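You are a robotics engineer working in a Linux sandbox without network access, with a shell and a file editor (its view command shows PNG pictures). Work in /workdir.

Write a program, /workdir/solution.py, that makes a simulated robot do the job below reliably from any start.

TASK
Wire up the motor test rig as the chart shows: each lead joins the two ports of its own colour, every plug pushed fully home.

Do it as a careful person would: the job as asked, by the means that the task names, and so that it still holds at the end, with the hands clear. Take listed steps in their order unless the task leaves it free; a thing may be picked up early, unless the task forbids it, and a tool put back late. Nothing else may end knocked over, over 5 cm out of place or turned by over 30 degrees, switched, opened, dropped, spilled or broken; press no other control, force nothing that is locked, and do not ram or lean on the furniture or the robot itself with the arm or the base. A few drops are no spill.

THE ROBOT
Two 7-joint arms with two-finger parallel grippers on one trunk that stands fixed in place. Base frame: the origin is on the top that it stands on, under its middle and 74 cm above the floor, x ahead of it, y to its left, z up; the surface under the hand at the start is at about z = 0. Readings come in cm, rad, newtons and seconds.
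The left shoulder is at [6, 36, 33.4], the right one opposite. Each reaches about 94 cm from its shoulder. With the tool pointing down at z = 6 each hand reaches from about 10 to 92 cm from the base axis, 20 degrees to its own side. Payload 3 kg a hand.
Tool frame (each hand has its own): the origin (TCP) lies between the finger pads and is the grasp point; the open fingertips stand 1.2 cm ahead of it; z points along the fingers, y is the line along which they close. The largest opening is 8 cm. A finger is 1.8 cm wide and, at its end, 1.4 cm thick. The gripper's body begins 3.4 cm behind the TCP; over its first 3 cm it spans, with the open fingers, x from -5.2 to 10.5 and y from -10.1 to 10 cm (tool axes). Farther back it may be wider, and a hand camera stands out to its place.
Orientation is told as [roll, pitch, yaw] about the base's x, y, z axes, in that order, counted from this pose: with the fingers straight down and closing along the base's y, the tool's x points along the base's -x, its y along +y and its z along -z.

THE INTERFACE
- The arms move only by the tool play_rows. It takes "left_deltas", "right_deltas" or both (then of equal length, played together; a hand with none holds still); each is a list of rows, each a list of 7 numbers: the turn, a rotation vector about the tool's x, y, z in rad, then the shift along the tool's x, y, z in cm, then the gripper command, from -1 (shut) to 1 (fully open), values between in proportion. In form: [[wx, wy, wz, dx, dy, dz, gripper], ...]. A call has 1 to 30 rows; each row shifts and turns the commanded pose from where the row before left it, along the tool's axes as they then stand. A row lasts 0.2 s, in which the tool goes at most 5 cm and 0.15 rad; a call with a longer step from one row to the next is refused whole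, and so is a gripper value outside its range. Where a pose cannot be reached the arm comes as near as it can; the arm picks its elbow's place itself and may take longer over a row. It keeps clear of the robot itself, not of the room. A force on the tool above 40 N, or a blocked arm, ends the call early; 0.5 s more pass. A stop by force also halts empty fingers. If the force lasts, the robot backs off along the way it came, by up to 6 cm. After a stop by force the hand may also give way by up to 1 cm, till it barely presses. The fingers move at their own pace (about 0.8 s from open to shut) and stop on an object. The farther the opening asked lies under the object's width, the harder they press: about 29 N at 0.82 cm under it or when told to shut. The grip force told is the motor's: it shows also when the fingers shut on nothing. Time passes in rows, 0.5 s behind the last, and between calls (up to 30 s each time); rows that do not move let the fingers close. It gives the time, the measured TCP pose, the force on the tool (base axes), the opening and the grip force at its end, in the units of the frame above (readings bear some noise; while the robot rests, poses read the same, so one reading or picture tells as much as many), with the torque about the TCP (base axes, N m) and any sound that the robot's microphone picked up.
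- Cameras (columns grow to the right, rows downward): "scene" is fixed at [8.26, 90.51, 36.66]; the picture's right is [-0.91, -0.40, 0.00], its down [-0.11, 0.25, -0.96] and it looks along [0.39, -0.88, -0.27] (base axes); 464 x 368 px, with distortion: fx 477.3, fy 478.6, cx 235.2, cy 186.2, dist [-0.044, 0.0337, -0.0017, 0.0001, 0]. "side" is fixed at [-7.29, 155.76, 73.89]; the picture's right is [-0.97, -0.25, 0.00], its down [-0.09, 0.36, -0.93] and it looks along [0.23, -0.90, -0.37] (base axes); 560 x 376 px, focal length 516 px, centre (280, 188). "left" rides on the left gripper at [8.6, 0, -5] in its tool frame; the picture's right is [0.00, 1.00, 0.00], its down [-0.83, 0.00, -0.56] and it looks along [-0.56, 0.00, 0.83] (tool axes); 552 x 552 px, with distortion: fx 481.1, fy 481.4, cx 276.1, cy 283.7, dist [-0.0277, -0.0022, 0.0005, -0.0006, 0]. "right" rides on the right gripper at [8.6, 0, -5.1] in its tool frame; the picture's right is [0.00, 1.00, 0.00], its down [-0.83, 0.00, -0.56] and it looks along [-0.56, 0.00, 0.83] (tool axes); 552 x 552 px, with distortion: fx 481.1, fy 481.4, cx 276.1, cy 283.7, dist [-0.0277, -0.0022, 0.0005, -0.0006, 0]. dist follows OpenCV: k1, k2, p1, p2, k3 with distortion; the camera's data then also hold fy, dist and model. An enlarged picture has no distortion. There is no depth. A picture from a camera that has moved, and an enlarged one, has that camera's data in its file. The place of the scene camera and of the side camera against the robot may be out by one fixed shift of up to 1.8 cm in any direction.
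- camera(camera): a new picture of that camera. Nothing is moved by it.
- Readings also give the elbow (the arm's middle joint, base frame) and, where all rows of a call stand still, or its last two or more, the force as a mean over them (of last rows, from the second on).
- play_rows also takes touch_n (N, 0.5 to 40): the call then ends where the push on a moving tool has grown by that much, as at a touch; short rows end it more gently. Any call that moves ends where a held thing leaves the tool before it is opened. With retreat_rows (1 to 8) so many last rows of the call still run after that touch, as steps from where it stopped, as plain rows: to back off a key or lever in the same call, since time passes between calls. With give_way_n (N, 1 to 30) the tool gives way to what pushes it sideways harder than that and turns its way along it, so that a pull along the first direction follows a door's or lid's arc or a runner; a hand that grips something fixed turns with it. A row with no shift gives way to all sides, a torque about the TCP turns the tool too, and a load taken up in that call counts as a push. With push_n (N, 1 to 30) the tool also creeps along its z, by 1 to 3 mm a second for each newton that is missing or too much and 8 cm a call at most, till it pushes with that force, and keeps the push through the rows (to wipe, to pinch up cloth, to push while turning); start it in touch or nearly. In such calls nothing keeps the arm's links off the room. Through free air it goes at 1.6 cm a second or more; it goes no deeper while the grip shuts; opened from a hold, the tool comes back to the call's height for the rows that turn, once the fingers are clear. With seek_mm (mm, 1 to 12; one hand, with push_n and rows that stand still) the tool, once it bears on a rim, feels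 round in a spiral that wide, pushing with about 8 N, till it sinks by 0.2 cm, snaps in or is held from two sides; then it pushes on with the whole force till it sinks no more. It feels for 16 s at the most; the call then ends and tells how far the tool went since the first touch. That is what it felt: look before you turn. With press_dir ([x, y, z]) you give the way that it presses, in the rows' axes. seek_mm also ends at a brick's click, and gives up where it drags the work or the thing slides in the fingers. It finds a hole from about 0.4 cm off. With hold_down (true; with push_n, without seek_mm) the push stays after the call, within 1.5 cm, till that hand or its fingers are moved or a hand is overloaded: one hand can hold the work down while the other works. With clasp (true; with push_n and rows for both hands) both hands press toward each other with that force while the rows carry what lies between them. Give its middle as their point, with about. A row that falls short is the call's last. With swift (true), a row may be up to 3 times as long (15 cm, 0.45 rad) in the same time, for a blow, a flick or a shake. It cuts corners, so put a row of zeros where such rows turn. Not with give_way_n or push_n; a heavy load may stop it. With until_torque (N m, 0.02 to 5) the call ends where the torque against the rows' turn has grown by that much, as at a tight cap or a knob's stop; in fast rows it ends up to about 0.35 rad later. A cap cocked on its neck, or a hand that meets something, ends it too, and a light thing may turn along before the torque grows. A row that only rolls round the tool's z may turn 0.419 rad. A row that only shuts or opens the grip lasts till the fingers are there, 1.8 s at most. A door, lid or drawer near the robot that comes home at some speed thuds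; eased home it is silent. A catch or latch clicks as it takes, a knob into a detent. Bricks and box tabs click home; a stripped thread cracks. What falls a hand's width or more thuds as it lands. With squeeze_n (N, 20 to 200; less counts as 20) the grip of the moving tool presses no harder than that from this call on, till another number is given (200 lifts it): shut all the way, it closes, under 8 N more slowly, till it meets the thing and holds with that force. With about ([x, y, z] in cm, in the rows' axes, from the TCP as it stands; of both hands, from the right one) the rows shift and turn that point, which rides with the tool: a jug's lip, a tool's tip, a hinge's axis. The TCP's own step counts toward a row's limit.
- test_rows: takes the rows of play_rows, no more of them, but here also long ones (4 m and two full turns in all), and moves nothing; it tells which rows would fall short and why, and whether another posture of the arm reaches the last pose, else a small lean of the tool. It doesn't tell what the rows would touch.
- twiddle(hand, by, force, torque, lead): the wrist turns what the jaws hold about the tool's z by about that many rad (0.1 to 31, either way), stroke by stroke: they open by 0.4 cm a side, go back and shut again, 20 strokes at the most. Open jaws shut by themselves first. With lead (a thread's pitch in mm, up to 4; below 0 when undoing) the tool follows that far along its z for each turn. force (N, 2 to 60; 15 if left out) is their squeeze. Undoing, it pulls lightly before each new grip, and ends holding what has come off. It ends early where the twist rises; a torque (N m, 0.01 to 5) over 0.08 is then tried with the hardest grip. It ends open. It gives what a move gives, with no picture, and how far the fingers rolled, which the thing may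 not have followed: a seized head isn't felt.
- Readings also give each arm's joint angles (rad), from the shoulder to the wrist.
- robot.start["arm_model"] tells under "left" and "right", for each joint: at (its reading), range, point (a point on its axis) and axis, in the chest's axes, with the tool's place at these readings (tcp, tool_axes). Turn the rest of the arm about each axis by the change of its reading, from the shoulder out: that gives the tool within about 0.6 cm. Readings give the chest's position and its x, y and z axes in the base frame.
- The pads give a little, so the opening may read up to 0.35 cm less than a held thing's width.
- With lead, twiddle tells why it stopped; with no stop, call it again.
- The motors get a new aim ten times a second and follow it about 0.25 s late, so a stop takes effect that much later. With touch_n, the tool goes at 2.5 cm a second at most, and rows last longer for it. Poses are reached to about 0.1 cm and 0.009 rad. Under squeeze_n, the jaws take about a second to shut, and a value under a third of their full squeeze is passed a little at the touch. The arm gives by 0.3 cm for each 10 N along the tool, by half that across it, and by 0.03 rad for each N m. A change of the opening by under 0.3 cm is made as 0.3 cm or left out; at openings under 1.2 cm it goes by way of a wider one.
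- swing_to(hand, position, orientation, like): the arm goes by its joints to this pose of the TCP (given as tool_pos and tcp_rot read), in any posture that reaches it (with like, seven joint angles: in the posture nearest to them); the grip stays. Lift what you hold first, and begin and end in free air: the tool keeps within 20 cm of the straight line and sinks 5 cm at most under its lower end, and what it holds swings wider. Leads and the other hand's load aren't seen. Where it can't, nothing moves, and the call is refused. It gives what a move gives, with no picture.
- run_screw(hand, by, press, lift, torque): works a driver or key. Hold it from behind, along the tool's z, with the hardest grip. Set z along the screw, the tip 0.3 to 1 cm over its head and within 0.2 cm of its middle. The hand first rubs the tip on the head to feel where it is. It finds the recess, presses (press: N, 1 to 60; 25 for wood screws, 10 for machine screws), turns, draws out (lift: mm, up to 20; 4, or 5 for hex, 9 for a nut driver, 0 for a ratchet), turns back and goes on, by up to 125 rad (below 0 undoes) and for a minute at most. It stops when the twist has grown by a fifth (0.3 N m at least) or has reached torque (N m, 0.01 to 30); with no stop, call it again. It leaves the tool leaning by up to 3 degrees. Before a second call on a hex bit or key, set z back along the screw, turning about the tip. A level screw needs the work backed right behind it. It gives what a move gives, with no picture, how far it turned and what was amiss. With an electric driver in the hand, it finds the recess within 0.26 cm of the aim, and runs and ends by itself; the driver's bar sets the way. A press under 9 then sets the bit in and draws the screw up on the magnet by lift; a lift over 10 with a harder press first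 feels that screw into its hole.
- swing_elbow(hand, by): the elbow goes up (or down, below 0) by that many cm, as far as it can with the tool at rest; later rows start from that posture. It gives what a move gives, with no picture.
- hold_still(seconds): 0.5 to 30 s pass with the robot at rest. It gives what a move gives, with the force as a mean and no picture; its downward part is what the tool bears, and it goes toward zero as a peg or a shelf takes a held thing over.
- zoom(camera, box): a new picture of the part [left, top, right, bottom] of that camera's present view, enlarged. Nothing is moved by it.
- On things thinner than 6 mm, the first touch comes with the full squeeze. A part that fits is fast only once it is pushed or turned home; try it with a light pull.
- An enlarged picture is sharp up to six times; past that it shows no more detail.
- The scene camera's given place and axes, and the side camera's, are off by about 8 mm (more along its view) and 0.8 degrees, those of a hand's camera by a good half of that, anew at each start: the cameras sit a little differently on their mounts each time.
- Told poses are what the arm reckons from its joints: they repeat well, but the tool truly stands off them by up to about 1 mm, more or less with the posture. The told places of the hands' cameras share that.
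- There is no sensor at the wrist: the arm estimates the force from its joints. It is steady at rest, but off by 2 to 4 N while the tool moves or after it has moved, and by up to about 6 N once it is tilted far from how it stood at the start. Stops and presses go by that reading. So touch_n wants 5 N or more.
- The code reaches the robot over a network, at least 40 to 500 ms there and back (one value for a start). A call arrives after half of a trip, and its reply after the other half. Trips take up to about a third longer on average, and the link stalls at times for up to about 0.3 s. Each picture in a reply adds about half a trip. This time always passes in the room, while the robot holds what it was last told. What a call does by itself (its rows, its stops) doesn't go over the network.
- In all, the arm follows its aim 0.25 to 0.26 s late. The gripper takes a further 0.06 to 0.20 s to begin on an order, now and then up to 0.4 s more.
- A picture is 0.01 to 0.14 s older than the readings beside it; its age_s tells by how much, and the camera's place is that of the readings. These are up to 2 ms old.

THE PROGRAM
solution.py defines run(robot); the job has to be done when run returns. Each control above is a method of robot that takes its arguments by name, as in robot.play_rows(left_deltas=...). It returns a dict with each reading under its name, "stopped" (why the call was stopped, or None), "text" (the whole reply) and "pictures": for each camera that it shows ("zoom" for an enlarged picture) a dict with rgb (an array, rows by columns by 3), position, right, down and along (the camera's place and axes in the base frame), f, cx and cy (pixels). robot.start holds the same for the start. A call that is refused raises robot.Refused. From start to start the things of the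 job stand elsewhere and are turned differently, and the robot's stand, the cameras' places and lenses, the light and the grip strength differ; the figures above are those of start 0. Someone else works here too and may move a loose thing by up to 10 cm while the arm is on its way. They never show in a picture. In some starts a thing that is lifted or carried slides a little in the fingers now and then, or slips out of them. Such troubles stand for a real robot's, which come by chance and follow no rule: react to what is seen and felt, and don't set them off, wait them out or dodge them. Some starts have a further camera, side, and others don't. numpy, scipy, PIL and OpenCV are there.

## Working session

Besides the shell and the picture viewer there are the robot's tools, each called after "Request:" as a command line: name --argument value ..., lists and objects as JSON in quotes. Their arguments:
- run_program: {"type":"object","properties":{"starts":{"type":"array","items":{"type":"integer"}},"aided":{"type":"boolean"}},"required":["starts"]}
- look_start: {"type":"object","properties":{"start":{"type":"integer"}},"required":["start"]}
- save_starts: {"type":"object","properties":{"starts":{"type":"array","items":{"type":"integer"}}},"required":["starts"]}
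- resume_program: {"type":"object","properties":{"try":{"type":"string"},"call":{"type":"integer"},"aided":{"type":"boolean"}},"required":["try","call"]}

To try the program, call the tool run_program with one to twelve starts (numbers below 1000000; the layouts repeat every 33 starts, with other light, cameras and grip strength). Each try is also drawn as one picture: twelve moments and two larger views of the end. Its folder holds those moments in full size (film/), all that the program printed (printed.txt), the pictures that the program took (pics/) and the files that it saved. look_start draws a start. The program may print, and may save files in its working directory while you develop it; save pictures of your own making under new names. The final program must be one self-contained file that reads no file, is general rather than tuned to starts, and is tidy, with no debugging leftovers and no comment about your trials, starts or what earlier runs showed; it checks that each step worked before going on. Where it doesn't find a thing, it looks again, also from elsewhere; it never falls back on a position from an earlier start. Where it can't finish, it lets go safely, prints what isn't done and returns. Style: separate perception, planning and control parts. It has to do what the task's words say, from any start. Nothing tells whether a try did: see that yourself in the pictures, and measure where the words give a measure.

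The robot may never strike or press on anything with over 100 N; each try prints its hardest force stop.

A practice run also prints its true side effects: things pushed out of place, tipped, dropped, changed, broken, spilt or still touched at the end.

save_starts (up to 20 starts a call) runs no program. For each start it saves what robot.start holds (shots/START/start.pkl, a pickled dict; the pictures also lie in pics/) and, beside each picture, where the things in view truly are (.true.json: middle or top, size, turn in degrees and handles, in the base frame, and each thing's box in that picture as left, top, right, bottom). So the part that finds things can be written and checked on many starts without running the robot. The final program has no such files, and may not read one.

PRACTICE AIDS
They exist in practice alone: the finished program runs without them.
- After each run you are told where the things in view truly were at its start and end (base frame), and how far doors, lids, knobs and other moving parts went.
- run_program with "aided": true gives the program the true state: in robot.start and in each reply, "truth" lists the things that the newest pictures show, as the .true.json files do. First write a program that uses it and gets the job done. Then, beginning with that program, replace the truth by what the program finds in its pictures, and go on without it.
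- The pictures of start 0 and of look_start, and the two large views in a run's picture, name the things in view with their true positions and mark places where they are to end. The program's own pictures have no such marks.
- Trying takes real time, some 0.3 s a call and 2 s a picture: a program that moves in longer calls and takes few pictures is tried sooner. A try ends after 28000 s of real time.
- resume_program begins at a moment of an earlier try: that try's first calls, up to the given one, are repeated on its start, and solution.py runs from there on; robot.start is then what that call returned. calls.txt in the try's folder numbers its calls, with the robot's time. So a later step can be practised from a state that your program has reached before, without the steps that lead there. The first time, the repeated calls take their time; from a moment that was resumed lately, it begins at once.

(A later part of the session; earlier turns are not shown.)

```bash
cd /workdir && ls -la . src dev && wc -l src/*.py && cp -r src dev/bak/src_045
```

```text
.:
total 144
drwxr-xr-x  8 agent agent   4096 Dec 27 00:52 .
drwxr-xr-x 22 root  root    4096 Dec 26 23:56 ..
drwxr-xr-x  4 agent agent   4096 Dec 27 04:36 dev
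drwxr-xr-x  2 agent agent   4096 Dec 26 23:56 pics
drwxr-xr-x 91 agent agent   4096 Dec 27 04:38 runs
drwxr-xr-x 35 agent agent   4096 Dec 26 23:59 shots
-rw-r--r--  1 agent agent 110789 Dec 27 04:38 solution.py
drwxr-xr-x  2 agent agent   4096 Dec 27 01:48 src
drwxr-xr-x  3 agent agent   4096 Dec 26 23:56 start0

dev:
total 11252
drwxr-xr-x 4 agent agent    4096 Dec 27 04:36 .
drwxr-xr-x 8 agent agent    4096 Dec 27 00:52 ..
-rw-r--r-- 1 agent agent 1134359 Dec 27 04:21 a.png
-rw-r--r-- 1 agent agent     527 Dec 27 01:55 aft.py
-rw-r--r-- 1 agent agent  467193 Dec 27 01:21 b.png
-rwxr-xr-x 1 agent agent     140 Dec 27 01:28 b.sh
-rw-r--r-- 1 agent agent     618 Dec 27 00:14 ba0.pkl
-rw-r--r-- 1 agent agent    2822 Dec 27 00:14 ba0.py
drwxr-xr-x 3 agent agent    4096 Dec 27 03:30 bak
-rw-r--r-- 1 agent agent    1806 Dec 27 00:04 base.py
-rw-r--r-- 1 agent agent     176 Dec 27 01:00 build.py
-rw-r--r-- 1 agent agent    1722 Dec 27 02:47 c0.txt
-rw-r--r-- 1 agent agent     573 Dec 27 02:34 c1.txt
drwxr-xr-x 2 agent agent    4096 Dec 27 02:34 cache
-rw-r--r-- 1 agent agent     520 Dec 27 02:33 cache.py
-rw-r--r-- 1 agent agent   32650 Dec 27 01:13 cal.pkl
-rw-r--r-- 1 agent agent  256640 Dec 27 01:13 calres.pkl
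-rw-r--r-- 1 agent agent    1161 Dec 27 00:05 cam.py
-rw-r--r-- 1 agent agent  495135 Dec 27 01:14 col.pkl
-rw-r--r-- 1 agent agent    2674 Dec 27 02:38 env.py
-rw-r--r-- 1 agent agent     819 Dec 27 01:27 f.py
-rw-r--r-- 1 agent agent     414 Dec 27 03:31 g.py
-rw-r--r-- 1 agent agent    1401 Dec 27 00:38 kin.py
-rw-r--r-- 1 agent agent    1671 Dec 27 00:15 kin0.py
-rwxr-xr-x 1 agent agent     225 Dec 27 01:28 l.sh
-rwxr-xr-x 1 agent agent     228 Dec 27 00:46 last.sh
-rw-r--r-- 1 agent agent    3746 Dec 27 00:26 lib1.py
-rw-r--r-- 1 agent agent    7232 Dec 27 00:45 lib2.py
-rw-r--r-- 1 agent agent     509 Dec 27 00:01 m.py
-rw-r--r-- 1 agent agent 3222057 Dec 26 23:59 m0.png
-rw-r--r-- 1 agent agent 3112771 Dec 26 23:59 m1.png
-rw-r--r-- 1 agent agent 2380531 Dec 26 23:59 m2.png
-rw-r--r-- 1 agent agent     863 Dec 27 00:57 maps.py
-rw-r--r-- 1 agent agent     674 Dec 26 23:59 mont.py
-rw-r--r-- 1 agent agent     691 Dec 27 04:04 n.py
-rw-r--r-- 1 agent agent     363 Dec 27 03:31 p.py
-rw-r--r-- 1 agent agent   33174 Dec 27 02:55 routes0.pkl
-rw-r--r-- 1 agent agent   46446 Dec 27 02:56 routes1.pkl
-rw-r--r-- 1 agent agent    4577 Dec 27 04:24 sim.py
-rwxr-xr-x 1 agent agent     290 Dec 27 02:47 sims.sh
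-rw-r--r-- 1 agent agent     952 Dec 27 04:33 sims.txt
-rw-r--r-- 1 agent agent     718 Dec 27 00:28 t1.py
-rw-r--r-- 1 agent agent     603 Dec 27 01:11 t10.py
-rw-r--r-- 1 agent agent    1317 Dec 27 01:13 t11.py
-rw-r--r-- 1 agent agent    1819 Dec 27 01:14 t12.py
-rw-r--r-- 1 agent agent     845 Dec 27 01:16 t13.py
-rw-r--r-- 1 agent agent    1734 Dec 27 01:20 t14.py
-rw-r--r-- 1 agent agent    1974 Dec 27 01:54 t15.py
-rw-r--r-- 1 agent agent     658 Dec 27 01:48 t16.py
-rw-r--r-- 1 agent agent     416 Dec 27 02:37 t17.py
-rw-r--r-- 1 agent agent     652 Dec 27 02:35 t18.py
-rw-r--r-- 1 agent agent     977 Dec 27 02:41 t19.py
-rw-r--r-- 1 agent agent     681 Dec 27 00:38 t2.py
-rw-r--r-- 1 agent agent    1245 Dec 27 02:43 t20.py
-rw-r--r-- 1 agent agent     788 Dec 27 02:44 t21.py
-rw-r--r-- 1 agent agent     491 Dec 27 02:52 t22.py
-rw-r--r-- 1 agent agent    1250 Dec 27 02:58 t23.py
-rw-r--r-- 1 agent agent     839 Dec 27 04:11 t24.py
-rw-r--r-- 1 agent agent    1030 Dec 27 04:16 t25.py
-rw-r--r-- 1 agent agent    1144 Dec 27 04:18 t26.py
-rw-r--r-- 1 agent agent     451 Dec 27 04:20 t27.py
-rw-r--r-- 1 agent agent     944 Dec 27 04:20 t28.py
-rw-r--r-- 1 agent agent    1198 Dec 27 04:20 t29.py
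-rw-r--r-- 1 agent agent    1394 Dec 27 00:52 t3.py
-rw-r--r-- 1 agent agent    1381 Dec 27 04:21 t30.py
-rw-r--r-- 1 agent agent     809 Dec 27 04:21 t31.py
-rw-r--r-- 1 agent agent     773 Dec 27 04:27 t32.py
-rw-r--r-- 1 agent agent    1283 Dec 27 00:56 t4.py
-rw-r--r-- 1 agent agent     752 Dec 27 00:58 t5.py
-rw-r--r-- 1 agent agent     515 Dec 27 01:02 t6.py
-rw-r--r-- 1 agent agent     452 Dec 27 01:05 t7.py
-rw-r--r-- 1 agent agent     209 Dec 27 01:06 t8.py
-rw-r--r-- 1 agent agent    1028 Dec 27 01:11 t9.py
-rw-r--r-- 1 agent agent     984 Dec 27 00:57 truths.py
-rw-r--r-- 1 agent agent    5924 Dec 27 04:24 x_dev.py
-rw-r--r-- 1 agent agent     845 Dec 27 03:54 x_e1.py
-rw-r--r-- 1 agent agent     790 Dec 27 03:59 x_e2.py
-rw-r--r-- 1 agent agent    1488 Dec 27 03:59 x_e3.py
-rw-r--r-- 1 agent agent    2052 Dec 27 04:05 x_e4.py
-rw-r--r-- 1 agent agent     680 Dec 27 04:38 x_e5.py
-rw-r--r-- 1 agent agent     790 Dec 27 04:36 x_film.py
-rw-r--r-- 1 agent agent     541 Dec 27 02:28 x_pop.py
-rw-r--r-- 1 agent agent    2050 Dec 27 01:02 x_survey.py
-rw-r--r-- 1 agent agent     208 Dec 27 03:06 x_t1.py
-rw-r--r-- 1 agent agent     229 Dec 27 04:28 x_t2.py
-rw-r--r-- 1 agent agent    1550 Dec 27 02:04 x_t3.py

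src:
total 136
drwxr-xr-x 2 agent agent  4096 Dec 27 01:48 .
drwxr-xr-x 8 agent agent  4096 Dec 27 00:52 ..
-rw-r--r-- 1 agent agent  3077 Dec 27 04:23 a_geometry.py
-rw-r--r-- 1 agent agent  2712 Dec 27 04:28 b_things.py
-rw-r--r-- 1 agent agent  3832 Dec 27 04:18 c_vision.py
-rw-r--r-- 1 agent agent  5362 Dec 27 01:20 d1_rig.py
-rw-r--r-- 1 agent agent  5950 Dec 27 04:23 d2_colours.py
-rw-r--r-- 1 agent agent 13947 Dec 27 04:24 d3_plugs.py
-rw-r--r-- 1 agent agent  7116 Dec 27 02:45 e_arm.py
-rw-r--r-- 1 agent agent  9652 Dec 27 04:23 f_room.py
-rw-r--r-- 1 agent agent 27222 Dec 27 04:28 g_plans.py
-rw-r--r-- 1 agent agent  4038 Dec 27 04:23 h1_hands.py
-rw-r--r-- 1 agent agent  1631 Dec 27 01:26 h2_eyes.py
-rw-r--r-- 1 agent agent 24756 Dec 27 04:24 i_job.py
   102 src/a_geometry.py
    55 src/b_things.py
    77 src/c_vision.py
   108 src/d1_rig.py
   119 src/d2_colours.py
   241 src/d3_plugs.py
   128 src/e_arm.py
   195 src/f_room.py
   465 src/g_plans.py
    87 src/h1_hands.py
    28 src/h2_eyes.py
   477 src/i_job.py
  2082 total
```

```bash
cd /workdir && cat src/i_job.py
```

```text
# =============================================================================
# The job
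# =============================================================================

TAP_FORCE = 10


class Job:
    ROUNDS, ATTEMPTS = 3, 6

    def __init__(self, robot):
        self.hands, self.room, self.floor = Hands(robot), Room(), Floor()
        self.planner = Planner(robot.start, self.room, self.floor)
        self.arms = self.planner.arms
        self.eyes = Eyes(self.hands, self.arms)
        self.rigs = {}          # the rig's pose as each arm reckons it
        self.ports = {}         # colour: its two ports, the outer one first
        self.spots = {}         # colour: where its lead was last seen or left
        self.loads = {}         # hand: what it holds

    def wire_up(self):
        self.study_rig()
        self.survey()
        for _ in range(self.ROUNDS):
            for colour in COLOURS:
                self.wire(colour)
            self.check_ports()
            if all(map(self.wired, COLOURS)):
                break

    def wired(self, colour):
        return all(port in self.room.seated for port in self.ports[colour])

    def wire(self, colour):
        """Plug in both ends of a lead, starting a plug anew after each trouble."""
        troubles, step = 0, self.connect
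        while not self.wired(colour) and troubles < self.ATTEMPTS:
            try:
                step(self.errand(colour))
                step = self.connect
            except Trouble as trouble:
                print(f"{colour} lead: {trouble}")
                troubles += 1
                step = self.rearrange if isinstance(trouble, NoGrasp) else self.connect
                self.recover()
            if self.hands.pops:
                self.check_ports()

    def errand(self, colour):
        first, second = sorted(self.ports[colour], key=lambda port: port in self.room.seated)
        return self.planner.errand(PlugShape(colour), first, second if second in self.room.seated else None)

    def connect(self, errand):
        giver = self.pick_up(errand)
        self.hand_over(giver, errand)
        self.plug_in(other(giver), errand)

    def rearrange(self, errand):
        """Lay a lead whose plugs cannot be taken down anew."""
        if errand.anchor is None:
            hand = self.pinch_up(errand.shape)
            self.set_down(hand)
            self.rest(hand)
        else:
            self.planner.note_mishap(self.spots[errand.shape.colour])
            hand, errand = self.unplug(errand.shape, errand.anchor_port)
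            self.plug_in(hand, errand)

    def recover(self):
        """Put down what is still held, and bring both hands back."""
        for hand in sorted(HANDS, key=lambda hand: hand in self.loads):
            for step in (self.set_down, self.let_go, self.rest):
                try:
                    step(hand)
                except Trouble as trouble:
                    print(trouble)

    # --- moving ------------------------------------------------------------------------------------

    def go(self, hand, joints, load=None):
        """Swing to the posture; tells whether there was a way."""
        if np.abs(self.hands.joints(hand) - joints).max() < 0.02:
            return True
        way = self.planner.route(hand, self.hands.state(), joints, load)
        for posture in way or ():
            self.hands.swing(hand, self.arms[hand], posture)
        return way is not None

    def go_to_any(self, hand, poses, dislike=0.0):
        joints, _, cost = self.planner.approaches(hand, np.array(poses), self.hands.width(hand),
                                                  near=self.hands.joints(hand))
        cost = cost + dislike
        cost[~self.planner.clear_of_partner(hand, joints, 8, self.hands.joints(other(hand)))] = np.inf
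        return any(self.go(hand, joints[i]) for i in np.argsort(cost)[:3] if np.isfinite(cost[i]))

    def rest(self, hand):
        if not self.go(hand, self.planner.rests[hand]):
            raise Trouble(f"the {hand} arm found no way back")

    def look_at(self, hand, point, distance):
        ways = np.array(list(itertools.product((0, -40, 40, -80, 80), (0, -14, 12)))) * DEG
        poses = [viewing_pose(point, distance, yaw, STRAIGHT_DOWN + lean) for yaw, lean in ways]
        return self.go_to_any(hand, poses, np.abs(ways) @ (0.3, 4))

    # --- getting to know the bench -----------------------------------------------------------------

    def study_rig(self):
        for hand in HANDS:
            pose = self.hands.pose(hand)
            self.hands.slide(hand, shifted(pose, max(36 - pose[2, 3], 0.1) * UP), 4)
        self.rest("right")
        for place in ((35, 3, 0), (25, 12, 0), (40, 18, 0), (35, -12, 0), (20, -5, 0)):
            if self.look_at("left", np.array(place), 44):
                self.room.rig = find_rig(self.eyes.view("left"))
                if self.room.rig is not None:
                    break
        else:
            raise Trouble("the rig was not found")
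        for hand in HANDS:
            self.study_camera(hand)
            self.rest(hand)

    def study_camera(self, hand):
        """See the ports from several sides, to learn the camera's mount and colours and the rig's pose."""
        middle, views = apply(self.room.rig, (-3.5, 3, 2.6)), []
        for distance, yaw, pitch in ((38, 0, 34), (27, 0, 5), (27, 50, 5), (27, 95, 0), (27, 95, 28), (27, 140, 30)):
            if self.go_to_any(hand, [viewing_pose(middle, distance + more, -self.arms[hand].side * yaw * DEG, pitch * DEG)
                                     for more in (0, 6)], (0, 1)):
                views.append(self.eyes.view(hand))
        self.eyes.mounts[hand], self.rigs[hand] = calibrate(views, self.room.rig)
        self.room.rig = self.rigs[hand]
        self.eyes.palettes[hand] = palette = Palette(views[0], self.room.rig)
        names = [palette.port_colour(views[0], place) for place in apply(self.room.rig, PORT_PLACES)]
        if all(names.count(colour) == 2 for colour in COLOURS):
            outward = np.argsort(-length(PORT_PLACES - (0, 3, 0)))
            self.ports = {colour: [port for port in outward if names[port] == colour] for colour in COLOURS}

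    def survey(self):
        """Look the whole bench over for the chart and the loose leads."""
        views = []
        for hand in HANDS:
            for x, y in ((15, 19), (40, 22)):
                if self.look_at(hand, np.array([x, self.arms[hand].side * y, 0]), 46):
                    views.append(self.eyes.view(hand))
                    self.floor.take_in(views[-1], self.room)
            self.rest(hand)
        if self.room.chart is None:
            self.room.chart = find_chart(self.floor)
        for colour in COLOURS:
            shape = PlugShape(colour)
            if not any(port in self.room.seated for port in self.ports[colour]):
                found = distinct([plug for view in views for plug in find_plugs(view, shape, self.room)], shape)
                places = [shape.centre(plug) for _, plug in found[:1]] + [p for p, _ in self.floor.strands(colour)]
                self.spots.update({colour: place for place in places[:1]})

    def check_ports(self):
        self.hands.pops = 0
        self.rest("right")
        for yaw in (-50, -100, 0):
            if self.go_to_any("left", [viewing_pose(apply(self.room.rig, (-3.5, 4, 3)), 29, yaw * DEG, 0)]):
                self.hands.fingers("left", 8)
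                self.port_views = getattr(self, "port_views", []) + [self.eyes.view("left")] + [
                    self.eyes.close_view("left", apply(self.room.rig, place), 14) for place in ((0, -2, 3), (-4, 9, 3))]
        self.rest("left")

    # --- taking a lead up --------------------------------------------------------------------------

    def look_for(self, errand):
        """Find the lead's loose plugs from above: the hand that sees them, and each (score, pose)."""
        shape = errand.shape
        for attempt in range(3):
            if attempt == 2 and errand.anchor is None or shape.colour not in self.spots:
                self.survey()
            spot = self.spots.get(shape.colour, self.room.port(errand.port))
            if errand.anchor is not None and attempt:
                spot = errand.anchor + (3 - 2 * attempt) * 5 * np.cross(UP, unit(spot - errand.anchor))
            hand = "left" if spot[1] > 0 else "right"
            self.rest(other(hand))
            self.hands.fingers(hand, 8)
            if self.look_at(hand, spot * (1, 1, 0), 34 + 5 * attempt):
                view = self.eyes.view(hand)
                self.floor.take_in(view, self.room)
                found = [(score, plug) for score, plug in find_plugs(view, shape, self.room)
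                         if errand.anchor is None or length(plug[:3, 3] - errand.anchor) < CABLE_LENGTH + 3]
                if found:
                    self.spots[shape.colour] = shape.centre(found[0][1])
                    return hand, found[:2]
        raise NoGrasp("no loose plug was found")

    def look_from_side(self, hand, shape, plug):
        """A close view of a lying plug from its side, in a list that is empty if there is no way to one."""
        middle, yaw = shape.centre(plug), np.arctan2(plug[1, 2], plug[0, 2])
        ways = np.array(list(itertools.product((-90, 90), (0, -25, 25, -50, 50), (0, 10), (26, 33))))
        poses = np.array([viewing_pose(middle, far, yaw + (side + off) * DEG, pitch * DEG)
                          for side, off, pitch, far in ways])
        rays = middle + np.arange(2, 14, 2)[:, None, None] * unit((poses @ CAMERA)[:, :3, 3] - middle)
        hidden = 5 * (self.room.distance(rays).min(0) < 0.5) + (self.room.loop_distance(rays).min(0) < 0)
        found = self.go_to_any(hand, poses, np.abs(ways) @ (0, 0.03, 0.08, 0.08) + hidden)
        return [self.eyes.close_view(hand, middle + UP, 10)] if found else []

    def choose_pick(self, errand):
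        """The best grasp, with its plug, the roll of that plug's blade, and the side to which the cable bends."""
        shape = errand.shape
        hand, found = self.look_for(errand)
        for _, plug, above in ranked((min((pick.cost for pick in self.planner.picks(shape, plug)), default=50) - 5 * score,
                                      plug, self.eyes.close_view(hand, shape.centre(plug), 10)) for score, plug in found):
            views = [above] + self.look_from_side(hand, shape, plug)
            plug, fit = locate_resting_plug(views, shape, plug, self.room)
            if fit > 0.4:
                roll = turn("z", resting_roll(views, shape, plug))
                curl = self.floor.curl(shape, plug) * (errand.anchor is None)
                for pick in self.planner.useful_picks(errand, plug @ roll, curl):
                    return pick, plug, roll, curl
        raise NoGrasp("no plug can be taken where it lies")

    def pick_up(self, errand):
        """Take a plug by its front end, across the fingers; tells with which hand."""
        shape = errand.shape
        pick, plug, roll, curl = self.choose_pick(errand)
        with self.planner.venture(pick.pose[:3, 3]):
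            self.hover(pick)
            near = self.eyes.close_view(pick.hand, shape.points(plug, 2.0)[0], 7)
            plug, (fit,) = fit_plug([near], [1e-3], shape, plug, (0.03, 0.3, 0.2, 0.1, 0.02))
            if fit < 0.4:
                raise Trouble("the plug is not where it was seen")
            for play in (0.1, 0.0, -0.1):
                pose = self.planner.front_grasp(shape, plug, *pick.way, play)
                if pose is not None:
                    break
            else:
                raise Trouble("there is no room for the fingers")
            self.grasp(pick.hand, pose, PICK_OPENING, (0.8, 1.35))
        hold = centred(inverse(self.hands.pose(pick.hand)) @ plug @ roll)
        self.take_up(pick.hand, Load(shape, hold, errand.anchor, curl @ pose[:3, :3]))
        return pick.hand

    def pinch_up(self, shape):
        """Take a loose lead by any part of it; tells with which hand."""
        picks = self.planner.pinches(shape.colour)
        if not picks:
            raise Trouble("no part of it can be taken")
        pick = picks[0]
        with self.planner.venture(pick.pose[:3, 3]):
            self.hover(pick)
            self.grasp(pick.hand, pick.pose, PINCH_OPENING, (0.15, 1.6))
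        self.take_up(pick.hand, Load(shape, make_pose((0, 0, 0.9)) @ turn("y", 90 * DEG)))
        return pick.hand

    def unplug(self, shape, port):
        """Draw a plug out of its port again; gives the hand that holds it and the errand back."""
        hand, load = self.grasp_standing(shape, port)
        self.hands.shift(hand, 2.5 * UP, 0.25)
        self.hands.pops = 0
        del self.room.seated[port]
        self.take_up(hand, load, 0.8 * (self.spots[shape.colour] - self.room.port(port)) * (1, 1, 0))
        return hand, self.planner.errand(shape, port, None)

    def grasp_standing(self, shape, port):
        """Take hold of the plug that stands in the port, with its cable out between the fingers."""
        cable = self.room.seated.pop(port)
        options = self.planner.standing_grasps(shape, port, cable)
        self.room.seated[port] = cable
        for _, hand, grip, way in options[:4]:
            self.rest(other(hand))
            self.hands.fingers(hand, RELEASE_OPENING + 1)
            if self.go(hand, way.hover):
                self.room.rig = self.rigs[hand]
                seat = seated_pose(self.room.rig, port, shape)
                pose = seat @ turn("z", way.roll) @ inverse(grip)
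                self.grasp(hand, pose, RELEASE_OPENING, (0.8, 1.35), 2.3)
                return hand, Load(shape, inverse(pose) @ seat, None, cable @ pose[:3, :3])
        raise Trouble("there is no way to the plug in its port")

    def hover(self, pick):
        self.rest(other(pick.hand))
        self.hands.fingers(pick.hand, PICK_OPENING + 1.5)
        if not self.go(pick.hand, pick.hover):
            raise Trouble("there is no way to the lead")

    def grasp(self, hand, pose, opening, widths, slow=1.0):
        """Come in along the fingers and shut them; what they hold has to be as wide as expected."""
        self.hands.opening[hand] = opening
        self.hands.slide(hand, backed(pose, slow), 1.2)
        self.hands.slide(hand, pose, 0.4)
        self.hands.fingers(hand, 0)
        if not widths[0] < self.hands.width(hand) < widths[1]:
            raise Trouble("the grasp missed")

    def take_up(self, hand, load, toward=np.zeros(3)):
        self.loads[hand] = load
        self.floor.forget(load.shape.colour)
        pose = self.hands.pose(hand)
        _, top, _ = self.planner.lift(hand, self.hands.joints(hand), pose, load, toward)
        rise = min(top[2, 3] - pose[2, 3], 3)
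        self.hands.trace(hand, [shifted(pose, rise * UP), top], 1.5)

    # --- passing a plug on -------------------------------------------------------------------------

    def hand_over(self, giver, errand):
        """Pass the plug to the other hand, which takes it from behind, pointing along the fingers."""
        shape, taker, load = errand.shape, other(giver), self.loads[giver]
        grip, insertions = self.planner.takers_grip(taker, errand)
        for meeting in self.planner.meetings(giver, self.hands.joints(giver), load, errand, grip, insertions)[:6]:
            if self.go(giver, meeting.giving, load):
                self.hands.fingers(taker, TAKE_OPENING)
                if self.go(taker, meeting.hover):
                    break
        else:
            raise Trouble("the hands cannot meet")
        plug = self.hands.pose(giver) @ load.hold
        view = self.eyes.close_view(taker, shape.centre(plug), 7)
        seen, fit = track_plug(view, 0.1, shape, self.hands.pose(giver), load.hold, (0.2, 0.02, 0.15, 0.02, 0.15))
        pose = (seen if fit > 0.5 else plug) @ turn("z", meeting.roll) @ inverse(grip)
        self.grasp(taker, pose, TAKE_OPENING, (0.8, 1.35))
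        hold = grip @ turn("z", -meeting.roll if shape.keyed else 0)
        self.loads = {taker: Load(shape, hold, load.anchor, meeting.curl)}
        self.hands.fingers(giver, PICK_OPENING + 1)
        self.hands.slide(giver, backed(self.hands.pose(giver), HOVER))
        self.rest(giver)
        self.measure_hold(taker)

    def measure_hold(self, hand):
        """See how the plug sits in the fingers."""
        load, tool = self.loads[hand], self.hands.pose(hand)
        shape = load.shape
        view = self.eyes.close_view(hand, shape.points(tool @ load.hold, 1.8)[0], 5)
        seen, fit = track_plug(view, 0.03, shape, tool, load.hold, (0.25, 0.1, 0.25, 0.01, 0.1))
        if fit < 0.4:
            raise Trouble("the plug sits badly in the fingers")
        if shape.keyed:
            blade, likeness = locate_blade([(view, seen)], shape)
            seen = blade if likeness > 0.33 else seen
        load.hold = centred(inverse(tool) @ seen)

    # --- plugging in and putting down --------------------------------------------------------------

    def plug_in(self, hand, errand):
        shape, load, self.room.rig = errand.shape, self.loads[hand], self.rigs[hand]
        ways = self.planner.insertions(hand, errand, load.hold, (0, np.pi) if shape.keyed else ROLLS,
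                                       self.hands.joints(hand), load.curl)
        way = self.lay_down(hand, errand, ways) if load.anchor is None else self.go_over_port(hand, ways)
        (self.push_blade_home if shape.keyed else self.push_pin_home)(hand, errand, way.roll)
        self.room.seated[errand.port] = BEARINGS[bearing_of(self.hands.pose(hand)[:3, :3] @ load.curl)]
        if load.anchor is not None:
            self.room.loops.append(self.ports[shape.colour])
        del self.loads[hand]
        self.let_go(hand)
        self.rest(hand)

    def go_over_port(self, hand, ways):
        """Go to the first of the insertions to which there is a way, and give it."""
        for way in ways[:4]:
            if self.go(hand, way.hover, self.loads[hand]):
                return way
        raise Trouble("there is no way to the port")

    def lay_down(self, hand, errand, ways):
        """Go to the port so that the lead's other plug comes to lie beside the rig; gives the insertion."""
        load = self.loads[hand]
        for first, poses, way in itertools.islice(self.planner.lay_downs(hand, errand, ways, load.curl), 4):
            if self.go(hand, first, load):
                out = unit((poses[0] - way.pose)[:3, 3] * (1, 1, 0))
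                self.hands.trace(hand, poses[1:], 1.2)
                self.spots[load.shape.colour] = self.room.port(errand.port) + 12 * out
                return way
        raise Trouble("there is no way to lay the lead down")

    def push_pin_home(self, hand, errand, roll):
        """Feel for the hole and push till the plug snaps in, coming from another side each time."""
        load, port = self.loads[hand], self.room.port(errand.port)
        seat = seated_pose(self.room.rig, errand.port, errand.shape) @ turn("z", roll)
        favoured = unit((self.spots[errand.shape.colour] - port if load.anchor is None else port - load.anchor) * (1, 1, 0))
        for shifts in itertools.islice(self.planner.entries(errand, load, seat @ inverse(load.hold), favoured), 5):
            self.hands.trace(hand, [shifted(seat @ inverse(load.hold), by) for by in shifts], 0.6)
            if self.hands.press(hand, 30, seek_mm=4):
                return
            self.hands.slide(hand, shifted(seat @ inverse(load.hold), HOVER * UP), 1.0)
            self.measure_hold(hand)
        raise Trouble("the plug did not snap in")

    def push_blade_home(self, hand, errand, roll):
        """Line the blade up with its slot, tap about for that, and push till the plug snaps in."""
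        for _ in range(3):
            mouth = self.line_up_blade(hand, errand, roll)
            if self.tap_for_slot(hand, mouth):
                return
            self.hands.shift(hand, 3.5 * UP, 1.0)
            self.measure_hold(hand)
        raise Trouble("the plug did not snap in")

    def line_up_blade(self, hand, errand, roll):
        """Measure the blade in the fingers against several backgrounds, and the port from close by.
        Gives the plug's pose with its tip in the slot's mouth."""
        load, shape, sightings = self.loads[hand], errand.shape, []
        mouth = shifted(seated_pose(self.room.rig, errand.port, shape), shape.pin * UP)
        for height in (7.5, 5, 2.5):
            self.hands.slide(hand, shifted(mouth @ turn("z", roll) @ inverse(load.hold), height * UP))
            plug = self.hands.pose(hand) @ load.hold
            sightings.insert(0, (self.eyes.close_view(hand, plug[:3, 3], 4), plug))
        load.hold = inverse(self.hands.pose(hand)) @ locate_blade(sightings, shape)[0]
        self.hands.shift(hand, 1.5 * UP)
        ways = [way for half in (0, np.pi)
                for way in self.planner.insertions(hand, errand, load.hold, [roll + half], self.hands.joints(hand))]
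        mouth = mouth @ turn("z", self.go_over_port(hand, ways).roll)
        self.hands.slide(hand, shifted(mouth @ inverse(load.hold), 2.5 * UP))
        place = mouth[:3, 3]
        disc = locate_discs(self.eyes.close_view(hand, place, 5), place[None], 0.2)[0]
        return shifted(mouth, disc - place) if length(disc - place) < 0.3 else mouth

    def tap(self, hand, plug):
        """Set the held plug down lightly at this pose; gives where it came to rest."""
        load, now = self.loads[hand], self.hands.pose(hand)
        goal = shifted(plug @ inverse(load.hold), 0.5 * UP)
        self.hands.trace(hand, [shifted(now, (goal - now)[2, 3] * UP), goal, shifted(goal, -0.25 * UP)], 0.7)
        self.hands.press(hand, TAP_FORCE)
        return self.hands.pose(hand) @ load.hold

    def tap_for_slot(self, hand, mouth):
        """Tap till the blade sinks into the slot, and push on there; tells whether the plug snapped in.

        The picture leaves the tip's place open along the line of sight, which a tap beside the slot settles."""
        load, search = self.loads[hand], SlotSearch(mouth)
        tip = self.tap(hand, shifted(mouth @ make_pose((0, 0.6, 0)), 0.3 * UP))[:3, 3]
        sight = tip - (self.hands.pose(hand) @ CAMERA)[:3, 3]
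        load.hold = shifted(load.hold, (mouth[2, 3] - tip[2]) * sight / sight[2] @ self.hands.pose(hand)[:3, :3])
        level = mouth[2, 3]
        for _ in range(25):
            plug = self.tap(hand, search.best())
            if self.hands.heard("snap") or plug[2, 3] < level - 0.15:
                return self.hands.heard("snap") | self.hands.press(hand, 30)
            search.rule_out(plug)
            level += 0.5 * (plug[2, 3] - level)
        return False

    def set_down(self, hand):
        """Lay what the hand holds on a bare part of the table, and let go of it there."""
        load = self.loads.pop(hand, None)
        if load is None:
            return
        self.spots[load.shape.colour] = self.hands.pose(hand)[:3, 3]
        if self.hands.width(hand) > 0.12:
            self.take_up(hand, load)
            del self.loads[hand]
            for first, poses in itertools.islice(self.planner.set_downs(hand, self.hands.joints(hand), load), 4):
                if self.go(hand, first, load):
                    self.spots[load.shape.colour] = (0.3 * poses[0] + 0.7 * poses[-1])[:3, 3]
                    self.hands.trace(hand, poses[1:], 1.2)
                    break
            self.let_go(hand)

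    def let_go(self, hand):
        """Open the fingers and draw back; they open wide as soon as they can, to shed the cable."""
        if self.hands.opening[hand] > 5 or np.abs(self.hands.joints(hand) - self.planner.rests[hand]).max() < 0.1:
            return
        self.hands.fingers(hand, max(self.hands.opening[hand], RELEASE_OPENING))
        self.hands.slide(hand, backed(self.hands.pose(hand), 2.3), 0.8)
        while self.planner.finger_clearance(self.hands.pose(hand), 6) < 0.1:
            self.hands.shift(hand, 1.5 * UP, 0.8)
        self.hands.fingers(hand, 6)
        self.hands.slide(hand, backed(self.hands.pose(hand), 6))


def centred(hold):
    """The hold once the fingers have pressed the plug into their middle plane."""
    along = hold[:3, 2]
    return shifted(tilted(hold, np.cross(along, unit(along * (1, 0, 1)))), (0, -hold[1, 3], 0))


def run(robot):
    job = Job(robot)
    try:
        job.wire_up()
    except Trouble as trouble:
        print(trouble)
        job.recover()
    missing = [colour for colour in COLOURS if not job.ports or not job.wired(colour)]
    print(f"Not wired: {', '.join(missing)}." if missing else "All leads are wired.")
```

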